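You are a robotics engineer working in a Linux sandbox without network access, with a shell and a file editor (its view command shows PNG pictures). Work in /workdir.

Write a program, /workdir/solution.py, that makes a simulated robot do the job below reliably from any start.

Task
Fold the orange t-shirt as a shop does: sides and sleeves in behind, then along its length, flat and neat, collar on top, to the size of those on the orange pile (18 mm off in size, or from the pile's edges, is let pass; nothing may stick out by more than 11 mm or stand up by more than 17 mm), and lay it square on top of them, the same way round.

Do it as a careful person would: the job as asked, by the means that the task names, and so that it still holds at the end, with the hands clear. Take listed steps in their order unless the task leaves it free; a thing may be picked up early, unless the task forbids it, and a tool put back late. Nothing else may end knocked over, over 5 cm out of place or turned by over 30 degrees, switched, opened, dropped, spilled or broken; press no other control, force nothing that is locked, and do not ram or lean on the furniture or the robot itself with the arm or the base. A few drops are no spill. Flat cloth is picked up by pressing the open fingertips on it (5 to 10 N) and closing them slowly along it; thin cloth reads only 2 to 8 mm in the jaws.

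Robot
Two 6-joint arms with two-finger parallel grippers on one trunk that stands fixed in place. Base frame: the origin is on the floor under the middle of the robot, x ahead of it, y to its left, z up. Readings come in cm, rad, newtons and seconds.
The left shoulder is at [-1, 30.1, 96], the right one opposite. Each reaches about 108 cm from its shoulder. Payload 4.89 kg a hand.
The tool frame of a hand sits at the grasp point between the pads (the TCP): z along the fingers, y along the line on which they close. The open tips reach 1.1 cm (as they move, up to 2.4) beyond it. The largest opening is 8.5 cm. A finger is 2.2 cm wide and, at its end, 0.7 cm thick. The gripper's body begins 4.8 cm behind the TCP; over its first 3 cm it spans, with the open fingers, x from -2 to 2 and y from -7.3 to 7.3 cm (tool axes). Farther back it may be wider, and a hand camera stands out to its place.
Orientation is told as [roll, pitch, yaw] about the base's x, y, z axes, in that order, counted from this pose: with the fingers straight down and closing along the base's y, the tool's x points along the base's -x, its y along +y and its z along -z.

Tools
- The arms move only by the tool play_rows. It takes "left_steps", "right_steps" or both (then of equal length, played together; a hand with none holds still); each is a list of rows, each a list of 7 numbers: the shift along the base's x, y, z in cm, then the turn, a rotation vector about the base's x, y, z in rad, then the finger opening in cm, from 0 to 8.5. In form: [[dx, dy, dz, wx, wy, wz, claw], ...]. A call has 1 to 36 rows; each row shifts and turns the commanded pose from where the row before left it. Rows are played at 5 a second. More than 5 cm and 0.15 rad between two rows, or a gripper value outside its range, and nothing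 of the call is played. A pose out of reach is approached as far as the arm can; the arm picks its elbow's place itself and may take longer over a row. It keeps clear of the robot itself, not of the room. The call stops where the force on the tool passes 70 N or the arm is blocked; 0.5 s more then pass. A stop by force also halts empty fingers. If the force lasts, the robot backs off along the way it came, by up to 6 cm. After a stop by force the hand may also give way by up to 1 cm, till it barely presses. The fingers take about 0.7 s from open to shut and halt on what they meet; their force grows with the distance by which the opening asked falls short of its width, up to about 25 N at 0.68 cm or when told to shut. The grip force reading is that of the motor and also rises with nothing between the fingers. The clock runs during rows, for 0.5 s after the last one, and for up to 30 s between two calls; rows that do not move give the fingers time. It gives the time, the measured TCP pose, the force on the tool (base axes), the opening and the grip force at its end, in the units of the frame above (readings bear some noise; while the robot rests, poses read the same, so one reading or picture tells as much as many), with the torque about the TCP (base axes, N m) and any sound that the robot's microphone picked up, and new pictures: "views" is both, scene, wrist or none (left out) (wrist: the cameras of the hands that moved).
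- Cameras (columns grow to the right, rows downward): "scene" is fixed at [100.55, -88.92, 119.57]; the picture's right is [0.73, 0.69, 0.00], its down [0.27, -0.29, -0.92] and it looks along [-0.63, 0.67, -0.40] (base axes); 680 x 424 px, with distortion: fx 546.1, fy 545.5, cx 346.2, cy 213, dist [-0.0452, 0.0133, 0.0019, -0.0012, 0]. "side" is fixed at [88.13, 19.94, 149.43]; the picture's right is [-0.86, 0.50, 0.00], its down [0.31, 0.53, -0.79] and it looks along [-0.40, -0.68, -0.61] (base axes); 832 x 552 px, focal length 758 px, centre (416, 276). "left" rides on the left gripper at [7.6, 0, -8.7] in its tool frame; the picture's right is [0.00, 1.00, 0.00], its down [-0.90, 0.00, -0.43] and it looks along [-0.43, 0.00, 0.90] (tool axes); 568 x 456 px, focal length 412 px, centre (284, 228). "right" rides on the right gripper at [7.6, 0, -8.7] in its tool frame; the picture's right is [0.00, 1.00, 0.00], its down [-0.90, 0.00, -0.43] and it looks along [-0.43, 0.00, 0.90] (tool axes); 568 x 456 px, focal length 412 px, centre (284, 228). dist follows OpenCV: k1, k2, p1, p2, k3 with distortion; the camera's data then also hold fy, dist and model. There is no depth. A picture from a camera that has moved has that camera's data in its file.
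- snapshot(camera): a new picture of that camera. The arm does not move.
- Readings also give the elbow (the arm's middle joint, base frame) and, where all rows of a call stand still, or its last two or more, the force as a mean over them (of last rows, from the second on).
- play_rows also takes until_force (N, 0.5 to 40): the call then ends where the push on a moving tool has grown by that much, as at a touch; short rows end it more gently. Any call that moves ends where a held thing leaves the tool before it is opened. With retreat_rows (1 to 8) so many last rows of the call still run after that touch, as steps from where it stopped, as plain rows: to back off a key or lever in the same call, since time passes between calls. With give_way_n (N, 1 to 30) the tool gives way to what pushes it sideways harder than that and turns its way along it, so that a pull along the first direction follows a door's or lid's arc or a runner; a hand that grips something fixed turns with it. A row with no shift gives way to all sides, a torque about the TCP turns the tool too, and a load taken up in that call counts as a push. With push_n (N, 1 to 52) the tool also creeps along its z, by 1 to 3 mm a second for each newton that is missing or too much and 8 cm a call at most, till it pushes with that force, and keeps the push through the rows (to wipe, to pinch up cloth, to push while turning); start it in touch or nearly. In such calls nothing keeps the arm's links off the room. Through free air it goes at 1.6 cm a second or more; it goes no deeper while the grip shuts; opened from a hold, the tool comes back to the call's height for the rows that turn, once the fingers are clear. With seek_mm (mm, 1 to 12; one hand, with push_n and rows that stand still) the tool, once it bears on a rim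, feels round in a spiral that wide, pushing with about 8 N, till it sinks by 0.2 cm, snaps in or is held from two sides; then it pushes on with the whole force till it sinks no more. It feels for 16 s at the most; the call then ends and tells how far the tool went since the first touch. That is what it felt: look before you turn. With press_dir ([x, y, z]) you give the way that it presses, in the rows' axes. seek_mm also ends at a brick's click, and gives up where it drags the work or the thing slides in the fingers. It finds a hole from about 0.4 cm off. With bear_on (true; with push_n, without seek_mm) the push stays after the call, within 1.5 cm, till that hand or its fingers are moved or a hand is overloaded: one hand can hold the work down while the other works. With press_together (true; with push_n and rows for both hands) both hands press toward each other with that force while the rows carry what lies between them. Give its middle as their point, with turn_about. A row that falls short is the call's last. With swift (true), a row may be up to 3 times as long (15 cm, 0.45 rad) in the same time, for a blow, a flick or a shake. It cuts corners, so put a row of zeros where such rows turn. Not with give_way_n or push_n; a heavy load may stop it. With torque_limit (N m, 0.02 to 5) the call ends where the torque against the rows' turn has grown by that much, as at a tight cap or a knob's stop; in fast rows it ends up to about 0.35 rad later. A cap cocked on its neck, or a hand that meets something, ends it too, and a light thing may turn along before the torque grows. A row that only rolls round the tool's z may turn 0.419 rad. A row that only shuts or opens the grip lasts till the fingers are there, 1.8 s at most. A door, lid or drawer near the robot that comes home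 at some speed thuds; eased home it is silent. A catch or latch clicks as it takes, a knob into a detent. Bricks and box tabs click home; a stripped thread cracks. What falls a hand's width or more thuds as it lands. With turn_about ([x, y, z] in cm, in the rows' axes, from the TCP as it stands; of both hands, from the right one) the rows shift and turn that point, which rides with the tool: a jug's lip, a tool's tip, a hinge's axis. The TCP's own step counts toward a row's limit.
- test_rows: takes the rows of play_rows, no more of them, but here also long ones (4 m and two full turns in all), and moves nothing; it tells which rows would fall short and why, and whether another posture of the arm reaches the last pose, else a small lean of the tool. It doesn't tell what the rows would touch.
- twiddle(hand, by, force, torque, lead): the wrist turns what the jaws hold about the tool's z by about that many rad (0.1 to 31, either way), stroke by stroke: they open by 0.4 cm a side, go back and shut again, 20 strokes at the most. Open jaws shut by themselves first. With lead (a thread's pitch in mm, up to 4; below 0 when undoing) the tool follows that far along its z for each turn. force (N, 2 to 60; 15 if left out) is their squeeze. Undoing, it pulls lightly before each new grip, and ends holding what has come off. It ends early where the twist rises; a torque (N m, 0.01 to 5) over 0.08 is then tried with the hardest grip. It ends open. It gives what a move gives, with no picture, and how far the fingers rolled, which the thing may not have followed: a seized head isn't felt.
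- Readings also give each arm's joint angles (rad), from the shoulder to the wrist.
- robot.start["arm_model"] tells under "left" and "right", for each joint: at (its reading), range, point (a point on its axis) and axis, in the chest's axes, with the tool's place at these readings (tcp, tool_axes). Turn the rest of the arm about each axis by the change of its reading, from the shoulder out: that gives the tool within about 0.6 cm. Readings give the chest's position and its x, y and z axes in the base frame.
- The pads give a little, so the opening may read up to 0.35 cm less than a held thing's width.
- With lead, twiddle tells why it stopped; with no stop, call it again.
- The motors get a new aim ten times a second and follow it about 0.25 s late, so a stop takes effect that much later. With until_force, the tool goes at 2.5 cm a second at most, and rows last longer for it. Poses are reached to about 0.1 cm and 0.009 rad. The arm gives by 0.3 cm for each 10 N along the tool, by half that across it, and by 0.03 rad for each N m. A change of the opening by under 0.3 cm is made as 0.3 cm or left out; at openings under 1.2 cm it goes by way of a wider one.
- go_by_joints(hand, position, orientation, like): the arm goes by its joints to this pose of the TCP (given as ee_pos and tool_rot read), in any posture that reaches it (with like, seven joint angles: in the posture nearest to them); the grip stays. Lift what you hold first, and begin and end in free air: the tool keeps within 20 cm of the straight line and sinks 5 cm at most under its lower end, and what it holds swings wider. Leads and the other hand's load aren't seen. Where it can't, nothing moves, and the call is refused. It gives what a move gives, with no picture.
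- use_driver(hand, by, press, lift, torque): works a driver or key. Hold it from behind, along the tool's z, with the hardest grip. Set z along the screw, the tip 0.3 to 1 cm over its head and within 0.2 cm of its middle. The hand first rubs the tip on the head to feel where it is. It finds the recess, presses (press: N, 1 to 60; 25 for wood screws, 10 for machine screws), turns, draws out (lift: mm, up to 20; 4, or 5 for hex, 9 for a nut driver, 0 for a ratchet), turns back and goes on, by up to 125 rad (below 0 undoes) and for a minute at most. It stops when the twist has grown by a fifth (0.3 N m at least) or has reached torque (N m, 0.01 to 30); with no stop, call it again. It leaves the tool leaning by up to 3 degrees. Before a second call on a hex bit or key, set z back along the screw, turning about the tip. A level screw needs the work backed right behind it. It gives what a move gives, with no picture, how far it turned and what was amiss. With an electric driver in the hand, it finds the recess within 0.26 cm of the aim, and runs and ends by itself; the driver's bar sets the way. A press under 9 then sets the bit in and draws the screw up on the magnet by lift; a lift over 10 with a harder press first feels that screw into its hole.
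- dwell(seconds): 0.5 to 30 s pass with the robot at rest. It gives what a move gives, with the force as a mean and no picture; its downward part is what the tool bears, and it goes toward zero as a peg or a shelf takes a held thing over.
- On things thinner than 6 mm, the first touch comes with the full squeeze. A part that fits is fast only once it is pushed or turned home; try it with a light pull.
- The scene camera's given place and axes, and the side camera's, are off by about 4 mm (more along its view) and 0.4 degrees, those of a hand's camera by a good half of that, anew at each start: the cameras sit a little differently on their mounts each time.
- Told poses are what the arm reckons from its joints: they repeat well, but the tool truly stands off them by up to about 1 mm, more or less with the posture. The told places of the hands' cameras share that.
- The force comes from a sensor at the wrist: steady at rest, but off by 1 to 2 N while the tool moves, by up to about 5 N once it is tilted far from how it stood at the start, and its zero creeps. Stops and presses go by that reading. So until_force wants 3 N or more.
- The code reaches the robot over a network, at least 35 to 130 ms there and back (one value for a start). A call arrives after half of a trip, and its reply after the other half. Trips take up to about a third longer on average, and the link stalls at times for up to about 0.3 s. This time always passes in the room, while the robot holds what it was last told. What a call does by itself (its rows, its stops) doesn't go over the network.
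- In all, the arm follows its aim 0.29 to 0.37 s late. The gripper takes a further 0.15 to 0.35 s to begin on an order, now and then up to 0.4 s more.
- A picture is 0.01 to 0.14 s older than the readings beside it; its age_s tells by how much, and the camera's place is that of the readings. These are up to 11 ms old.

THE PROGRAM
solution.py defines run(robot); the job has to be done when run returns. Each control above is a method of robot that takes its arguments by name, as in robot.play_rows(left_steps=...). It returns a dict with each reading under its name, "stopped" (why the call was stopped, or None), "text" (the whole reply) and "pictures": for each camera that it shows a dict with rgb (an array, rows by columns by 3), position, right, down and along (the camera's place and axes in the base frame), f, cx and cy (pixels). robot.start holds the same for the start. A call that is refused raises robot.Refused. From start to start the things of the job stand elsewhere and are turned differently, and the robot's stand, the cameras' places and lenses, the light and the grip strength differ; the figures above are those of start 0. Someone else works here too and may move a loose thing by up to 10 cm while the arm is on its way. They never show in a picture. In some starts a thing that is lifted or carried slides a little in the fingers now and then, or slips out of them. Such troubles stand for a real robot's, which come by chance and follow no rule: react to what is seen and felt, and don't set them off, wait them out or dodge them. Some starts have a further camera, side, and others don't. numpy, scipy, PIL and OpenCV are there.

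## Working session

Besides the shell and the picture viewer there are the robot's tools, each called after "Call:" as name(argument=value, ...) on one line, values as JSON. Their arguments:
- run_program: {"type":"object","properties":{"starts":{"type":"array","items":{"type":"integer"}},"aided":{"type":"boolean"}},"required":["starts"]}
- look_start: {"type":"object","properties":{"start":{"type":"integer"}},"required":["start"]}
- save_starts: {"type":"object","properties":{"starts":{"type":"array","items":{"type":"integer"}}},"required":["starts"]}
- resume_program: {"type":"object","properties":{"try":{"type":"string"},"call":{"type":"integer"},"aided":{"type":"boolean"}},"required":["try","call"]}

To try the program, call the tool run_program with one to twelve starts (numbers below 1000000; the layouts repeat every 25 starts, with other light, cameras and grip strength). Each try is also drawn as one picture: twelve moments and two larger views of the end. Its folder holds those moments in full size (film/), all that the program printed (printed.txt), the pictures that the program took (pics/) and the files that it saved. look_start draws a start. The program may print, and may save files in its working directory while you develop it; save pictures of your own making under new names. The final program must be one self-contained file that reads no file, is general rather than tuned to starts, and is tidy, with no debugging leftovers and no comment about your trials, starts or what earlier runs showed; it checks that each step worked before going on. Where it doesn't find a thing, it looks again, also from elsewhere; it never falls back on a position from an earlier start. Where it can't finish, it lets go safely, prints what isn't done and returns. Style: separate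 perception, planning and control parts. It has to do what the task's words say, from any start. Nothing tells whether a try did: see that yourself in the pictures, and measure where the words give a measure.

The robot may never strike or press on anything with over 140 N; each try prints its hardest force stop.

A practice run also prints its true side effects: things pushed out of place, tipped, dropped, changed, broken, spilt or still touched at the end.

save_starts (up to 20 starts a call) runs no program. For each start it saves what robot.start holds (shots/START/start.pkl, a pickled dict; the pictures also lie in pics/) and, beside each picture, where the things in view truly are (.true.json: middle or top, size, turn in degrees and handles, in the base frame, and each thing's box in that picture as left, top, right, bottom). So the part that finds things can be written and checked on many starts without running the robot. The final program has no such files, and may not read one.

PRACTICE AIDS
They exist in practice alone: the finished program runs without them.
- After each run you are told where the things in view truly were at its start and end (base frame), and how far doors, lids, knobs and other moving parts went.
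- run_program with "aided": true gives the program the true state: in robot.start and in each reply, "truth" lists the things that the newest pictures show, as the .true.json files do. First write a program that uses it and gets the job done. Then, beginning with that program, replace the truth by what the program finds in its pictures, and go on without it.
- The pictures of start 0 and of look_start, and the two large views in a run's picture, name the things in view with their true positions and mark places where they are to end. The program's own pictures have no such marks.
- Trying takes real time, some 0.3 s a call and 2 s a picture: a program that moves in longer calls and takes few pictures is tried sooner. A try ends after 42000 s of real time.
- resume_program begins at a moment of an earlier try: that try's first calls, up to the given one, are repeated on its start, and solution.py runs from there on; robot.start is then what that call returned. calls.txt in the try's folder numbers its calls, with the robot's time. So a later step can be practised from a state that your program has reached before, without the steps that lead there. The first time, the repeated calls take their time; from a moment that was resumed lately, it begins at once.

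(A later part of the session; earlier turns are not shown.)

```bash
cd /workdir && sed -n 330,630p dev/p_plan.py
```

```text
    lift = [(hold.start, level + 3, 0), (hold.start + 0.6 * (middle - hold.start), level + 0.55 * (high - level), 0),
            (middle + 0.2 * (top - middle), high, 0.25), (top, high, 1)]
    descent = [(hang.depth + LAY_EXTRA, hang.depth + 2), *((LAY_EXTRA + k * hang.depth, 1 + k * hang.depth) for k in (0.75, 0.5, 0.25)),
               (LAY_EXTRA + 1, LAY_HEIGHT + 1.2), (0, LAY_HEIGHT)]
    descent = [(lay.end - back * lay.drag, table.z + height, 1) for back, height in descent]
    slack = max(hang.gap - hold.gap, 0.5) if len(grasps) == 2 else 0.0
    return Move(name, grasps, hold.yaws, hold.routes(lift), hold.routes(descent), Release(lay.drag),
                lay.end - hang.depth / 2 * lay.drag, slack=slack)


def string_move(cloth, table, pile, origin, shunned):
    """One hand lifts the shirt by a tip far from `origin` and draws it out along the table: its far end is then a corner."""
    lays = {hand: choose_lay([hand], STRING_HANG, STRING_WAYS, table, pile) for hand in HANDS}
    options = []
    for corner, hand in itertools.product(cloth.corners, HANDS):
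        grasps = {hand: tip_grasp(corner)}
        cost = lays[hand].cost + pinch_strain(grasps, table) + 40 * corner.fill - 0.7 * distance(corner.tip, origin)
        cost += 15 * sum(distance(corner.tip, xy) < 5 for xy in shunned) + 30 * (pile.outside(corner.tip) < 4.5)
        options.append((cost, (grasps, lays[hand])))
    grasps, lay = cheapest(options)
    return hanging_move("string", grasps, cloth.middle, STRING_HANG, lay, table)


def free_place(table, pile):
    """A place on the table that is clear of the pile and suits both hands."""
    return np.array([table.near + 22, max(pile.frame.origin[1] + 43, -15)])


def unstack_move(xy, level, table, pile):
    """The right hand takes the shirt off the pile and lets it sink on the table."""
    grasps = {"right": Grasp(xy, pile.frame.side, 5.0, 1.0, level=level)}
    lay = Lay(free_place(table, pile), 0.15 * heading(np.pi / 2), heading(0))
    return hanging_move("unstack", grasps, xy, STRING_HANG, lay, table)


def ends_move(cloth, table, pile):
    """Both hands take a drawn-out shirt by its ends; None if it is too short for that."""
    ends = cheapest([(25 * (a.fill + b.fill) - distance(a.tip, b.tip), (a, b)) for a, b in itertools.permutations(cloth.corners, 2)
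                     if a.tip[1] > b.tip[1] + 15 and distance(a.tip, b.tip) > 39])
    if ends is None:
        return None
    lay = choose_lay(HANDS, ROUGH_HANG, pair_ways((-1, 1)), table, pile)
    return hanging_move("ends", dict(zip(HANDS, map(tip_grasp, ends))), cloth.middle, ROUGH_HANG, lay, table)


def key_grasp(cloth, drape, key, partner):
    """The pinch at a hem or cuff corner of a drape and its doubt; None if the corner isn't laid bare."""
    expected = drape.place(key)
    inward = unit(drape.place(key + 3 * unit(SHIRT_MIDDLE + (0, 4) - key)) - expected)
    near_crease = abs(drape.beyond_crease(key)) < 5
    if not near_crease and outside_shirt(drape.mirrored(key[None]))[0] < 1.5:
        return None
    doubts = [(0.35 * distance(c.tip, expected) + 2 * (1 - c.inward @ inward) + 12 * max(c.fill - 0.27, 0), i)
              for i, c in enumerate(cloth.corners) if distance(c.tip, expected) < 9]
    if not doubts:
        return None
    doubt, index = min(doubts)
    corner = cloth.corners[index]
    if near_crease or drape.match < 0.83 or doubt > 1.8 or key[1] > 0:
        return tip_grasp(corner), doubt
    ridge = unit(drape.place(key + unit(partner - key)) - expected)
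    into = normal_of(ridge) * np.sign(normal_of(ridge) @ inward)
    along = corner.tip + 1.4 * ridge
    return edge_grasp(along + cloth.extent(Frame(along, into), 1, -1, 0, 0.8) * into, into, ridge, 2.0), doubt


# The points of the shirt over which the wrists stand as the scoop for stacking begins, goes on and ends.
SCOOP_PAIRS = [[(u, v), (-u, v)] for u, v in ((9, 1), (12.5, 0), (12.5, -6))]
HEM_INSET, HOPELESS = 2.8, 95.0


def crease_options(frame, lines, table, pile):
    """The feasible moves for lines given as (hem point, shoulder point, cost)."""
    moves, bulk = [], frame.world(SHIRT_MIDDLE)
    for hem, shoulder, cost in lines:
        free_side = [key * (-np.sign(hem[0]), 1) for key in (HEM_CORNER, CUFF_CORNER)]
        pinches = [Grasp(frame.world(hem), frame.up, 4.0, force=7.0), Grasp(frame.world(shoulder), -frame.up)]
        for lean in (-1, 1):
            grasps = dict(zip(HANDS, pinches[::-lean]))
            left, right = (grasps[hand].xy for hand in HANDS)
            if pair_strain(left, right, table.z) > pair_strain(right, left, table.z) + 15:
                continue
            hang = hang_between(*(hem, shoulder)[::-lean], [[free_side, [(11, 46), (-11, 46)], *SCOOP_PAIRS]], 2.0)
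            ways = pair_ways([turning_sense(left, right, bulk)], lean * np.arange(10, 61, 5), lean * 40)
            lay = choose_lay(HANDS, hang, ways, table, pile)
            moves.append(replace(hanging_move("crease", grasps, bulk, hang, lay, table), height=0.7, up=lean * lay.across,
                                 prospect=cost + 1.5 * pinch_strain(grasps, table) + lay.cost))
    return [move for move in moves if move.prospect < HOPELESS and move.feasible(table)]


def crease_move(cloth, width, table, pile):
    """Both hands take the flat shirt on the line of the first fold and turn it face down, collar toward the robot.

    The side and its sleeve then lie folded in on its back. None unless the shirt lies flat, face up and within reach."""
    lines, line, frame = [], width / 2 + 0.2, cloth.flat_frame
    if not (frame and cloth.face_up(cloth.drapes[0])):
        return None
    collar = cloth.collar_offset(frame)
    for sign in (1, -1):
        hem_u, shoulder_u = cloth.extent(frame, 0, sign, 3) - sign * (HEM_CORNER[0] - line), collar + sign * line
        hem = np.array([hem_u, cloth.extent(frame, 1, -1, hem_u) + HEM_INSET])
        shoulder = np.array([shoulder_u, cloth.extent(frame, 1, 1, shoulder_u) - 1.9])
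        spots = sign * np.arange(9, 16, 2)
        flaw = np.abs(cloth.profile(frame, 1, 1, collar + spots) - shirt_top(spots)).mean() + 0.5 * abs(hem_u - sign * line)
        lines.append((hem, shoulder, 3 * flaw))
    return most_promising(crease_options(frame, lines, table, pile))


def crease_outlook(hang, lay, table, pile):
    """What the first fold would cost after a lay that leaves the shirt flat."""
    outline = Frame(lay.end + 1.5 * lay.drag, -lay.drag).world(hang.outline * (normal_of(-lay.drag) @ lay.across, 1))
    hem = (outline[0] + outline[-1]) / 2
    lines = [(np.array([u, HEM_INSET]), np.array([u, 42.0]), 0.0) for u in (10.5, -10.5)]
    return min((move.prospect for move in crease_options(Frame(hem, outline.mean(0) - hem), lines, table, pile)), default=HOPELESS)


# Each entry: name, the corners, how much less it is liked, and the pinches that may follow.
HEM_PAIR, CUFF_PAIR = (HEM_CORNER, HEM_CORNER * MIRROR), (CUFF_CORNER, CUFF_CORNER * MIRROR)
CORNER_PAIRS = [
    ("hem", HEM_PAIR, 0.0, [[[(u, HEM_INSET), (u, 43)]] for u in (10.5, -10.5)]),
    ("cuffs", CUFF_PAIR, 2.5, [[HEM_PAIR]]),
    ("side", (HEM_CORNER, CUFF_CORNER), 5.0, [[CUFF_PAIR]]),
    ("side", (HEM_CORNER * MIRROR, CUFF_CORNER * MIRROR), 5.0, [[CUFF_PAIR]]),
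]


def corner_options(cloth, corners, sequels, table):
    """(Cost, grasps, hang, sense of the lay that brings the front up or None) for each drape that shows two corners."""
    flat, creased = cloth.drapes
    for drape in (flat, *creased):
        taken = [key_grasp(cloth, drape, *keys) for keys in (corners, corners[::-1])]
        if drape.match < 0.79 or None in taken or distance(taken[0][0].xy, taken[1][0].xy) < 17:
            continue
        order = 1 if taken[0][0].xy[1] > taken[1][0].xy[1] else -1
        grasps = {hand: grasp for hand, (grasp, _) in zip(HANDS, taken[::order])}
        cost = 30 * (1 - drape.match) + 90 * (creased[0].match - drape.match) + sum(doubt for _, doubt in taken)
        turning = turning_sense(*drape.frame.world([*corners[::order], SHIRT_MIDDLE]))
        sense = {True: -turning, False: turning, None: None}[cloth.face_up(drape)]
        yield cost + 0.2 * pinch_strain(grasps, table), grasps, hang_between(*corners[::order], sequels, -2.5), sense


def corner_ways(name, sense, tried):
    """The ways to lay the shirt by two corners, given the sense that brings its front up and the drags already tried."""
    face_down = {"hem": np.inf, "cuffs": 0, "side": 20}[name] if sense else 0
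    return [(drag, across, cost + 10 * sum(heading(drag) @ way > 0.97 for way in tried) + (0 if each == sense else face_down))
            for each in (-1, 1) for drag, across, cost in pair_ways([each])]


def corner_move(cloth, table, pile, done):
    """Both hands take two neighbouring corners, at best the hem's, to lay the shirt face up; None if none are seen.

    Where a lay by the hem would leave the first fold out of reach, only one by a side turns the shirt enough."""
    options, recent, must_turn = [], [] if cloth.flat_frame else [move.name for move in done[-2:]], False
    for name, corners, dislike, sequels in CORNER_PAIRS:
        options += [(cost + dislike + 5 * recent.count(name), name, dislike, *rest)
                    for cost, *rest in by_cost(corner_options(cloth, corners, sequels, table))[:1]]
    for cost, name, dislike, grasps, hang, sense in by_cost(options):
        if cost > 17 + 3 * must_turn or (must_turn and name != "side"):
            continue
        tried = [move.release.way for move in done[:-1] if move.name == name]
        lay = choose_lay(HANDS, hang, corner_ways(name, sense, tried), table, pile, None if name == "cuffs" else crease_outlook)
        move = hanging_move(name, grasps, cloth.middle, hang, lay, table)
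        outlook = np.inf if name == "cuffs" else crease_outlook(hang, lay, table, pile)
        if name == "hem" and outlook >= HOPELESS:
            must_turn = True
        elif move.feasible(table):
            return replace(move, prospect=outlook + 10 * (1 + len(tried)) + 4 * dislike)
    return None


def opening_move(cloth, width, table, pile, done, failed):
    """The next move toward the first fold, after the moves that were done and those that have failed since."""
    shunned = [g.xy for move in failed for g in move.grasps.values()]
    origin, move = cloth.middle, None
    if len(failed) < 2 and done and done[-1].name == "string":
        origin, move = next(iter(done[-1].lay.values()))[-1][0][:2], ends_move(cloth, table, pile)
    elif len(failed) < 2:
        move = most_promising([crease_move(cloth, width, table, pile), corner_move(cloth, table, pile, done)])
    return move or string_move(cloth, table, pile, origin, shunned)


def fold_move(name, grasps, targets, arcs, table, **details):
    """Gives two pinches to the hands that they suit and carries them to targets on arcs of (share of the way, height)."""
    def cost(order):
        return sum(pair_strain(*(places[i] for i in order), table.z) for places in ([g.xy for g in grasps], targets))

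    index = dict(zip(HANDS, min(((0, 1), (1, 0)), key=cost)))
    taken = {hand: grasps[i] for hand, i in index.items()}
    yaws = choose_yaws(taken, {hand: (targets[i], 0.0) for hand, i in index.items()}, table)
    routes = {hand: [(at_height(grasps[i].xy + share * (targets[i] - grasps[i].xy), table.z + height), yaws[hand])
                     for share, height in arcs[i]] for hand, i in index.items()}
    return Move(name, taken, yaws, {}, routes, **details)


def side_fold(cloth, frame, line, table):
    """Folds the side beyond u = line in, by its hem corner and its cuff."""
    sign, local = np.sign(line), frame.local(cloth.points)
    hem_v, outward = cloth.extent(frame, 1, -1, sign * 13.5) + 1.6, sign * local[:, 0]
    hem = frame.world((cloth.extent(frame, 0, sign, hem_v + 0.5), hem_v))
    cuff = frame.world((sign * outward.max(), local[outward > outward.max() - 1.5, 1].mean()))
    grasps = [edge_grasp(point, -sign * frame.side, frame.up, depth) for point, depth in ((hem, 2.0), (cuff, 2.8))]
    targets = [frame.world((2 * line, 0) + frame.local(g.xy) * MIRROR) for g in grasps]
    angles = np.linspace(0, np.pi, 9)[1:]
    shares = (1 - np.cos(angles)) / 2
    arcs = [list(zip(shares, 1.5 * shares + 0.375 * distance(g.xy, target) * np.sin(angles))) for g, target in zip(grasps, targets)]
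    return fold_move("side fold", grasps, targets, arcs, table, release=Release(-sign * frame.side),
                     outcome=frame.world(SHIRT_MIDDLE), height=0.8, up=frame.up, lay_speed=16)


SHOULDER_DEPTH = 3.0
LENGTH_FOLD_ARC = [(0.02, 2.5), (0.12, 6.3), (0.3, 9.5), (0.5, 10), (0.8, 10), (0.92, 8.4), (0.98, 5), (1, 2.2)]


def shoulder_grasps(cloth, frame):
    """The pinches at both shoulders of a shirt whose sides are folded in."""
    spots = [cloth.extent(frame, 0, sign, 40) - sign * 1.9 for sign in (1, -1)]
    edges = frame.world([(u, cloth.extent(frame, 1, 1, u, 0.3)) for u in spots])
    return [edge_grasp(edge, -frame.up, frame.side, SHOULDER_DEPTH, thickness=0.7, dip=0.22, force=7.0) for edge in edges]


def drawing_move(cloth, frame, table, pile):
    """Draws the shirt along by its shoulders till its hem is within easy reach; None if it already is."""
    def cost(length):
        drawn = Frame(frame.world((0, length)), frame.up)
        end = drawn.world([(10, 49), (-10, 49)])
        if length and min(end[:, 0].min() - table.near, table.left - end[:, 1].max(), pile.outside(end).min() - 4) < 0.5:
            return np.inf
        scoop = sum(either_way_strain(*drawn.world(pair), table.z) for pair in SCOOP_PAIRS)
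        return scoop + 0.5 * either_way_strain(*drawn.world([(8, 44), (-8, 44)]), table.z) + 0.2 * length + 6 * (length > 0)

    length, grasps = min((0, 5, 8, 11, 14, 17, 20), key=cost), shoulder_grasps(cloth, frame)
    if not length:
        return None
    return fold_move("drawing", grasps, [g.xy + (length + 1) * frame.up for g in grasps], [[(0, 1.5), (1, 1.5)]] * 2, table,
                     release=Release(frame.up, shift=1.6, stroke=3.0), outcome=frame.world(SHIRT_MIDDLE + (0, length)),
                     height=0.8, up=frame.up, lay_speed=12)


def length_fold(cloth, frame, table):
    """Folds the shoulders down to the hem, which brings the collar on top. The low arc keeps the sleeves in place."""
    grasps = shoulder_grasps(cloth, frame)
    held = frame.local([g.xy for g in grasps])
    targets = frame.world((0, held[:, 1].mean() + SHOULDER_DEPTH - 0.5) - held * MIRROR)
    return fold_move("length fold", grasps, targets, [LENGTH_FOLD_ARC] * 2, table, release=Release(-frame.up, shift=1.6, stroke=3.0),
                     outcome=frame.world((0, 12)), height=1.2, up=-frame.up, lay_speed=20)


def reaching_shift(pile, pile_top):
    """How far the pile must be slid to its left for the left hand to get to its collar end."""
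    for shift in range(0, 60, 3):
        tilt, lacking = easy_tilt("left", at_height(pile.frame.world((shift + 7.7, 8)), pile_top + 2.2))
        if lacking < 1 and (shift == 0 or np.linalg.norm(tilt) < 0.8):
            return shift
    raise Mishap("the pile can't be reached with both hands")


def stack_move(cloth, package, pile, pile_top, table):
    """Both hands scoop up all layers of the folded shirt at its collar end, let it hang and lay it on the pile."""
    frame, spots = package.frame, [SIDE[hand] * (package.size[0] / 2 - 2.7) for hand in HANDS]
    edges = [cloth.extent(frame, 1, 1, u, 0.4) for u in spots]
    held = np.mean(edges) - 4.4
    grasps = {hand: Grasp(frame.world((u, held)), -SIDE[hand] * frame.side, np.clip(edge - held + 1.1, 4, 7), 1.0, -frame.up,
                          dip=0.45, force=10.0, bulk=0.55) for hand, u, edge in zip(HANDS, spots, edges)}
    length = held + package.size[1] / 2
    lay = Lay(pile.frame.world((0.1, held + 0.5)), pile.frame.up, pile.frame.side)
    hold, high, run = Hold(grasps, lay, table), pile_top + length + 3, length - 0.8
    back, top = -0.9 * length * frame.up, lay.end - run * lay.drag
    lift = [(hold.start + back * (1 - np.cos(a)), table.z + 0.5 + length * np.sin(a), 0) for a in (0.15, 0.5, 0.9, 1.3)]
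    lift += [(hold.start + back, high, 0), (top, high, 1)]
    descent = [(top + run * np.sin(a) ** 1.6 * lay.drag, pile_top + 2.2 + (length - 2.2) * abs(np.cos(a)) ** 1.6, 1)
               for a in np.linspace(0, np.pi / 2, 9)]
    return Move("stack", grasps, hold.yaws, hold.routes(lift), hold.routes(descent), Release(lay.drag, WIDE_OPEN - 0.5, stroke=0.0),
                pile.frame.origin, lift_speed=16, lay_speed=12)


def squaring_move(cloth, pile, pile_top, table):
    """The right hand takes the shirt across from where it sticks out most over the pile, and draws it in."""
    local, inner = pile.frame.local(cloth.points), pile.size / 2 - 3.8
    beyond = np.abs(local) - pile.size / 2
    worst, axis = np.unravel_index(beyond.argmax(), beyond.shape)
    inward = -np.sign(local[worst]) * (np.arange(2) == axis)
    way, end = pile.frame.direction(inward), pile.frame.world(np.where(inward, inward * inner, np.clip(local[worst], -inner, inner)))
    grasps = {"right": Grasp(end - (beyond.max() - 0.3) * way, way, 3.0, 0.6, level=pile_top - table.z)}
    yaws = choose_yaws(grasps, {"right": (end, 0.0)}, table)
    route = [(at_height(xy, pile_top + height), yaws["right"]) for xy, height in ((grasps["right"].xy, 3.2), (end + 0.5 * way, 3.2), (end, 1.8))]
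    return Move("squaring", grasps, yaws, {}, {"right": route}, Release(way, 4.5, stroke=0.0), pile.frame.origin, lay_speed=8)


def scooped_spots(pile, level):
    """Where the shoulders and the collar's points lie on the pile; the scoop tends to leave them curled."""
    return list(at_height(pile.frame.world([(8.7, 9.0), (5.8, 10.3), (-5.8, 10.3), (-8.7, 9.0)]), level))


def bare_spot(view, table, near):
    """The place on the table, well clear of all cloth and its edges, that is nearest to a given one."""
    x, y = np.moveaxis(MAP_XY, -1, 0)
    bare = view.seen & ~grown(view.orange, 12) & (x > table.near + 6) & (x < table.far - 20) & (y < table.left - 6)
    return min(points_of(bare)[::7], key=lambda xy: distance(xy, near))
```

```bash
cd /workdir && cat dev/a_geom.py dev/b2_shape.py
```

```text
"""Unfolds a heaped t-shirt, folds it as a shop does and lays it on the pile.

Lengths are in cm and angles in rad, in the robot's base frame.
"""
import contextlib
import functools
import itertools
from dataclasses import dataclass, replace

import cv2
import numpy as np
from scipy import ndimage, optimize, stats
from scipy.spatial.transform import Rotation

HANDS = ("left", "right")
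SIDE = {"left": 1, "right": -1}
UP = np.array([0.0, 0.0, 1.0])


class Mishap(Exception):
    """A step did not go as it should."""


class EmptyPinch(Mishap):
    """The fingers shut on nothing."""


# ---------------------------------------------------------------- geometry
def unit(v):
    v = np.asarray(v, float)
    return v / np.maximum(np.linalg.norm(v, axis=-1, keepdims=True), 1e-9)


def normal_of(v):
    """The plane vector turned a quarter turn to the left."""
    return np.array([-v[1], v[0]])


def heading(angle):
    return np.stack([np.cos(angle), np.sin(angle)], -1)


def angle_of(v):
    return np.arctan2(v[..., 1], v[..., 0])


def wrap(angle, period=2 * np.pi):
    return (angle + period / 2) % period - period / 2


def distance(a, b):
    return np.linalg.norm(np.asarray(a) - b, axis=-1)


def at_height(xy, z):
    xy = np.asarray(xy, float)[..., :2]
    return np.concatenate([xy, np.broadcast_to(z, xy.shape[:-1])[..., None]], -1)


class Frame:
    """A place and a direction on the table: v runs along `up`, u to the left of it."""

    def __init__(self, origin, up):
        self.origin, self.up = np.array(origin, float), unit(up)
        self.side = normal_of(self.up)

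    def direction(self, uv):
        uv = np.asarray(uv, float)
        return uv[..., :1] * self.side + uv[..., 1:] * self.up

    def axis_nearest(self, way):
        return max((self.up, -self.up, self.side, -self.side), key=lambda axis: axis @ way)

    def world(self, uv):
        return self.origin + self.direction(uv)

    def local(self, xy):
        offset = np.asarray(xy, float) - self.origin
        return np.stack([offset @ self.side, offset @ self.up], -1)


@dataclass
class Box:
    """A rectangle round the origin of a frame: width along u, length along v."""
    frame: Frame
    size: np.ndarray

    def outside(self, xy):
        """How far points lie outside it, below zero inside."""
        return (np.abs(self.frame.local(xy)) - self.size / 2).max(-1)


# The shirt lying flat, in cm: u across it, v from the hem toward the collar.
HEM_CORNER, CUFF_CORNER, COLLAR_CORNER = np.array([17.0, 0.0]), np.array([26.5, 34.0]), np.array([5.5, 46.4])
HALF_OUTLINE = np.array([HEM_CORNER, (16.5, 27.5), (19.3, 26.0), CUFF_CORNER, (14.5, 42.0), (6.4, 45.4), COLLAR_CORNER, (0, 45.1)])
OUTLINE = np.vstack([HALF_OUTLINE, HALF_OUTLINE[-2::-1] * (-1, 1)])
SHIRT_MIDDLE, PRINT_MIDDLE = np.array([0.0, 23.5]), np.array([0.0, 27.0])
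MIRROR = np.array([-1, 1])


def shirt_top(u):
    """How far the shirt reaches from its hem at a distance from its middle line."""
    return np.interp(np.abs(u), *HALF_OUTLINE[:2:-1].T)


def distance_field(mask):
    """Signed distance in cm from a mask's border, below zero inside."""
    return ((ndimage.distance_transform_edt(~mask) - ndimage.distance_transform_edt(mask)) * CELL).astype(np.float32)


def sample(field, rows, cols):
    return ndimage.map_coordinates(field, [rows, cols], order=1, mode="nearest")


def outline_field():
    canvas = np.zeros((320, 320), np.uint8)
    cv2.fillPoly(canvas, [np.round((OUTLINE - SHIRT_MIDDLE + 40) / CELL * 16).astype(np.int32)], 1, shift=4)
    return distance_field(canvas > 0) + CELL / 2


OUTLINE_FIELD = outline_field()


def outside_shirt(uv):
    """How far points of the shirt's own plane lie outside its outline."""
    cells = (uv - SHIRT_MIDDLE + 40) / CELL
    return sample(OUTLINE_FIELD, cells[..., 1], cells[..., 0])


class Drape:
    """The shirt on the table, doubled over along one crease at most."""

    def __init__(self, centre, angle, crease_angle=0.0, crease_offset=99.0):
        self.frame = Frame(np.asarray(centre) - SHIRT_MIDDLE[1] * heading(angle), heading(angle))
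        self.crease_normal, self.crease_offset = heading(crease_angle), crease_offset
        self.match = 0.0

    def beyond_crease(self, uv):
        return (uv - SHIRT_MIDDLE) @ self.crease_normal - self.crease_offset

    def mirrored(self, uv):
        return uv - 2 * self.beyond_crease(uv)[..., None] * self.crease_normal

    def place(self, uv):
        """Where points of the shirt lie on the table."""
        uv = np.asarray(uv, float)
        return self.frame.world(np.where(self.beyond_crease(uv)[..., None] > 0, self.mirrored(uv), uv))

    def cover(self, xy, softness):
        """1 where the shirt covers the table, 0 elsewhere."""
        uv = self.frame.local(xy)
        outside = np.maximum(self.beyond_crease(uv), np.minimum(outside_shirt(uv), outside_shirt(self.mirrored(uv))))
        return np.clip(0.5 - outside / softness, 0, 1)


COARSE_GRID = np.stack(np.meshgrid(*[np.arange(-36, 36.1, 1.5)] * 2), -1).reshape(-1, 2)


@functools.cache
def drape_catalogue():
    """Outlines of the shirt with all sorts of creases, each centred on its own middle."""
    entries, covers = [], []
    for crease_angle in np.radians(np.arange(0, 360, 6)):
        for offset in np.arange(0, 29, 1.5):
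            weights = Drape((0, 0), 0, crease_angle, offset).cover(COARSE_GRID, 1.5)
            centre = -weights @ COARSE_GRID / weights.sum()
            entries.append((centre, crease_angle, offset))
            covers.append(Drape(centre, 0, crease_angle, offset).cover(COARSE_GRID, 1.5))
    return entries, np.array(covers, np.float32)


def refine_drape(mask_field, points, guess):
    """Adjusts a drape's numbers (angles are scaled to cm at 20 cm) till it covers the mask best."""
    seen = np.clip(0.5 - sample(mask_field, *xy_to_cell(points)), 0, 1)

    def build(p):
        return Drape(p[:2], p[2] / 20, *((p[3] / 20, p[4]) if len(p) > 3 else ()))

    def mismatch(p):
        cover = build(p).cover(points, 1.0)
        return np.abs(cover - seen).sum() / np.maximum(cover, seen).sum()

    simplex = np.vstack([guess, guess + 1.2 * np.eye(len(guess))])
    result = optimize.minimize(mismatch, guess, method="Nelder-Mead", options=dict(initial_simplex=simplex, xatol=0.05, fatol=1e-4))
    drape = build(result.x)
    drape.match = 1 - result.fun
    return drape


def fit_drapes(mask):
    """The flat shirt that explains a mask best, and the best creased ones."""
    field, middle = distance_field(mask), points_of(mask).mean(0)
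    points = MAP_XY[::4, ::4][field[::4, ::4] < 9]
    angles = np.radians(np.arange(0, 360, 5))
    turned = np.array([np.clip(0.5 - sample(field, *xy_to_cell(Frame(middle, heading(a)).world(COARSE_GRID[:, ::-1])))
                               / 1.5, 0, 1) for a in angles], np.float32)
    entries, covers = drape_catalogue()
    common = covers @ turned.T
    matches = common / (covers.sum(1)[:, None] + turned.sum(1) - common)
    creased = []
    for _ in range(6):
        entry, turn = np.unravel_index(matches.argmax(), matches.shape)
        centre, crease_angle, offset = entries[entry]
        start = Frame(middle, heading(angles[turn])).world(centre[::-1])
        creased.append(refine_drape(field, points, np.array([*start, 20 * angles[turn], 20 * crease_angle, offset])))
        matches[:, np.abs(wrap(angles - angles[turn])) < 0.3] = 0
    flat = max((refine_drape(field, points, np.array([*middle, 20 * a])) for a in np.arange(6) * np.pi / 3), key=lambda d: d.match)
    return flat, sorted(creased, key=lambda d: -d.match)


@dataclass
class Corner:
    """A corner of the cloth's outline; `fill` is 0.25 at a right angle and 0.5 at a straight edge."""
    tip: np.ndarray
    inward: np.ndarray
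    fill: float


def corners_of(mask, radius=3.5):
    kernel = disc(radius).astype(np.float32)
    fill = cv2.filter2D(mask.astype(np.float32), -1, kernel / kernel.sum())
    border = mask & ~grown(mask, -CELL)
    tips, fills, points = points_of(border), fill[border], points_of(mask)
    corners = []
    for i in np.argsort(fills):
        if fills[i] > 0.42 and corners:
            break
        if fills[i] <= fills[distance(tips, tips[i]) < 3].min() and all(distance(c.tip, tips[i]) > 3 for c in corners):
            inward = unit(points[distance(points, tips[i]) < radius].mean(0) - tips[i])
            corners.append(Corner(tips[i], inward, float(fills[i])))
    return corners


class Cloth:
    """What a view from above tells about the loose shirt."""

    def __init__(self, view, mask):
        self.mask, self.points, self.pale = mask, points_of(mask), view.pale
        self.middle = self.points.mean(0)
        self.corners = corners_of(mask)
        self.print_points = points_of(grown(grown(mask, -1) & view.pale, -CELL))

    def drapes(self):
        return fit_drapes(self.mask)

    def face_up(self, drape):
        """Whether the part of a drape that is not doubled over shows its front; None if that can't be told."""
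        shown = (distance(self.print_points, drape.place(PRINT_MIDDLE)) < 11).sum() * CELL ** 2
        overlaid = outside_shirt(drape.mirrored(PRINT_MIDDLE[None]))[0] < 2 or abs(drape.beyond_crease(PRINT_MIDDLE)) < 4
        if shown < 22 and overlaid:
            return None
        return bool(shown > 10) == bool(drape.beyond_crease(PRINT_MIDDLE) < 0)

    def extent(self, frame, axis, sign, across, band=0.6):
        """The outermost u (axis 0) or v (axis 1) of the cloth at a value of the other; 0 where there is none."""
        local = frame.local(self.points)
        lane = local[np.abs(local[:, 1 - axis] - across) < band, axis]
        return sign * (sign * lane).max() if len(lane) else 0.0

    def profile(self, frame, axis, sign, spots):
        return np.array([self.extent(frame, axis, sign, spot) for spot in spots])

    def locate(self, up, low, high):
        """The shirt's frame, given roughly its `up` and that it is folded in at u = low and u = high (or infinity)."""
        shape = COARSE_GRID + SHIRT_MIDDLE
        shape = shape[(outside_shirt(shape) < 0) & (low < shape[:, 0]) & (shape[:, 0] < high)]
        frame = Frame(self.middle - Frame((0, 0), up).direction(shape.mean(0)), up)
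        creases = [u for u in (low, high) if np.isfinite(u)]
        sides, spots = (creases, np.arange(4, 40, 3.0)) if creases else ((-16.8, 16.8), np.arange(4, 23, 2.0))
        for _ in range(3):
            offsets = np.mean([self.profile(frame, 0, np.sign(u), spots) - u for u in sides], 0)
            slope, offset = stats.siegelslopes(offsets, spots)
            frame = Frame(frame.world((offset, 0)), frame.direction((slope, 1)))
            frame = Frame(frame.world((0, np.median(self.profile(frame, 1, -1, np.arange(-8, 9, 2))))), frame.up)
        return frame

    def collar_offset(self, frame):
        """How far to the left of a flat shirt's middle line its collar lies."""
        spots = np.arange(-9, 9.1, 1.0)

        def misfit(offset):
            errors = self.profile(frame, 1, 1, spots + offset) - shirt_top(spots)
            return np.abs(errors - np.polyval(np.polyfit(spots, errors, 1), spots)).mean()

        return min(np.arange(-4, 4.1, 0.25), key=misfit)

    def match(self, frame, low, high):
        """How well the cloth covers the outline of a shirt folded in at u = low and u = high."""
        uv = frame.local(MAP_XY[::2, ::2]).reshape(-1, 2)
        wanted, seen = (outside_shirt(uv) < 0) & (low < uv[:, 0]) & (uv[:, 0] < high), self.mask[::2, ::2].ravel()
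        return (wanted & seen).sum() / (wanted | seen).sum()

    def flat_frame(self):
        """The shirt's frame if its body lies flat, whatever the sleeves do; else None."""
        flat = self.drapes[0]
        if flat.match < 0.8:
            return None
        frame = self.locate(flat.frame.up, -np.inf, np.inf)
        across, along = np.array([-14.0, -10, -5.5, 0, 5.5, 10, 14]), (3, 8, 14, 20)
        flaws = [self.profile(frame, 1, -1, across), self.profile(frame, 1, 1, across[2:5]) - shirt_top(across[2:5]),
                 self.profile(frame, 0, 1, along) - self.profile(frame, 0, -1, along) - 33.5]
        return frame if np.abs(np.concatenate(flaws)).max() < 3.0 else None

    def box(self, up):
        """The rectangle round a folded shirt, with v nearest to `up`."""
        frame = box_round(self.mask).frame
        frame = Frame(frame.origin, frame.axis_nearest(up))
        spots = np.arange(-7, 8, 2.0)
        sides = [self.profile(frame, 0, sign, spots) for sign in (-1, 1)]
        frame = Frame(frame.origin, frame.direction((stats.siegelslopes(np.mean(sides, 0), spots)[0], 1)))
        low, high = (np.array([np.median(self.profile(frame, 0, sign, spots)), self.extent(frame, 1, sign, 0, 8)]) for sign in (-1, 1))
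        return Box(Frame(frame.world((low + high) / 2), frame.up), high - low)


def box_round(mask):
    """The least rectangle round a mask."""
    centre, size, degrees = cv2.minAreaRect(points_of(mask).astype(np.float32))
    return Box(Frame(centre, heading(np.radians(degrees))), np.array(size[::-1]))


def pile_likeness(mask):
    """How well a blob fills a rectangle of about a folded shirt's size."""
    size = box_round(mask).size
    return mask.sum() * CELL ** 2 / size.prod() if 17 < size.min() and size.max() < 31 else 0.0


def folded_shirt_box(view, mask):
    """The rectangle of a folded shirt, with v toward the end where the collar's seams show."""
    box = box_round(mask)
    grey = np.log(view.rgb[..., 0].astype(np.float32) + 5)
    seams = np.abs(cv2.GaussianBlur(grey, (0, 0), 1.0) - cv2.GaussianBlur(grey, (0, 0), 4.0))
    ways = []
    for sign in (1, -1):
        ways += [Box(Frame(box.frame.origin, sign * box.frame.up), box.size),
                 Box(Frame(box.frame.origin, sign * box.frame.side), box.size[::-1])]
    plain = grown(mask, -2.2)

    def collar_signs(way):
        return seams[plain & (distance(MAP_XY, way.frame.world((0, way.size[1] / 2 - 3))) < 5.5)].mean()

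    return max((w for w in ways if w.size[1] > w.size[0] - 0.5), key=collar_signs)


# Flaws are told by name as multiples of what is let pass.
def long_flaws(cloth, frame, low, high):
    """The flaws of a shirt that should be folded in at u = low and u = high (or infinity)."""
    flaws = {"the outline is wrong": (1 - cloth.match(frame, low, high)) / 0.15,
             "the hem is crooked": np.abs(cloth.profile(frame, 1, -1, np.arange(-8, 9, 2))).max() / 1.9}
    for u, name in ((low, "right"), (high, "left")):
        if np.isfinite(u):
            flaws[f"the {name} fold is crooked"] = np.abs(cloth.profile(frame, 0, np.sign(u), np.arange(3, 43, 3)) - u).max() / 1.5
        else:
            edge = np.abs(cloth.profile(frame, 0, np.sign(u), np.arange(3, 23, 3)))
            flaws[f"the {name} side is uneven"] = np.abs(edge - HEM_CORNER[0]).max() / 3.3
    return flaws


def print_flaw(cloth, box):
    shown = (cloth.pale & (box.outside(MAP_XY) < -2)).sum() * CELL ** 2
    return {"the front isn't on top": 8 / max(shown, 1)}


def package_flaws(cloth, package, size, strip_length):
    """The flaws of the folded shirt on the table."""
    sides = [sign * cloth.profile(package.frame, 0, sign, np.arange(-9, 10, 2)) for sign in (1, -1)]
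    return {"the size is wrong": np.abs(package.size - size - 0.5).max() / 1.4,
            "the shoulders miss the hem": (2 * package.size[1] - strip_length + 1.1) / 3.0,
            "a side is crooked": np.abs(np.array(sides) - package.size[0] / 2).max() / 1.1, **print_flaw(cloth, package)}


def flat_level(relief, pile_top):
    """The level of the top of a shirt that lies flat on the pile."""
    return min(relief.top(), pile_top + 2.2)


def stack_flaws(cloth, relief, pile, pile_top):
    """The flaws of the shirt on the pile."""
    level = flat_level(relief, pile_top)
    hump = max((z - level for _, _, z in relief.peaks(level + 0.5)), default=0.0)
    bare = np.mean(relief.heights(pile.size / 2 - 1.4) < pile_top + 0.2)
    return {"it sticks out": pile.outside(cloth.points).max() / 1.55, "it leaves the pile bare": bare / 0.015,
            "it stands up": hump / 1.05, **print_flaw(cloth, pile)}
```

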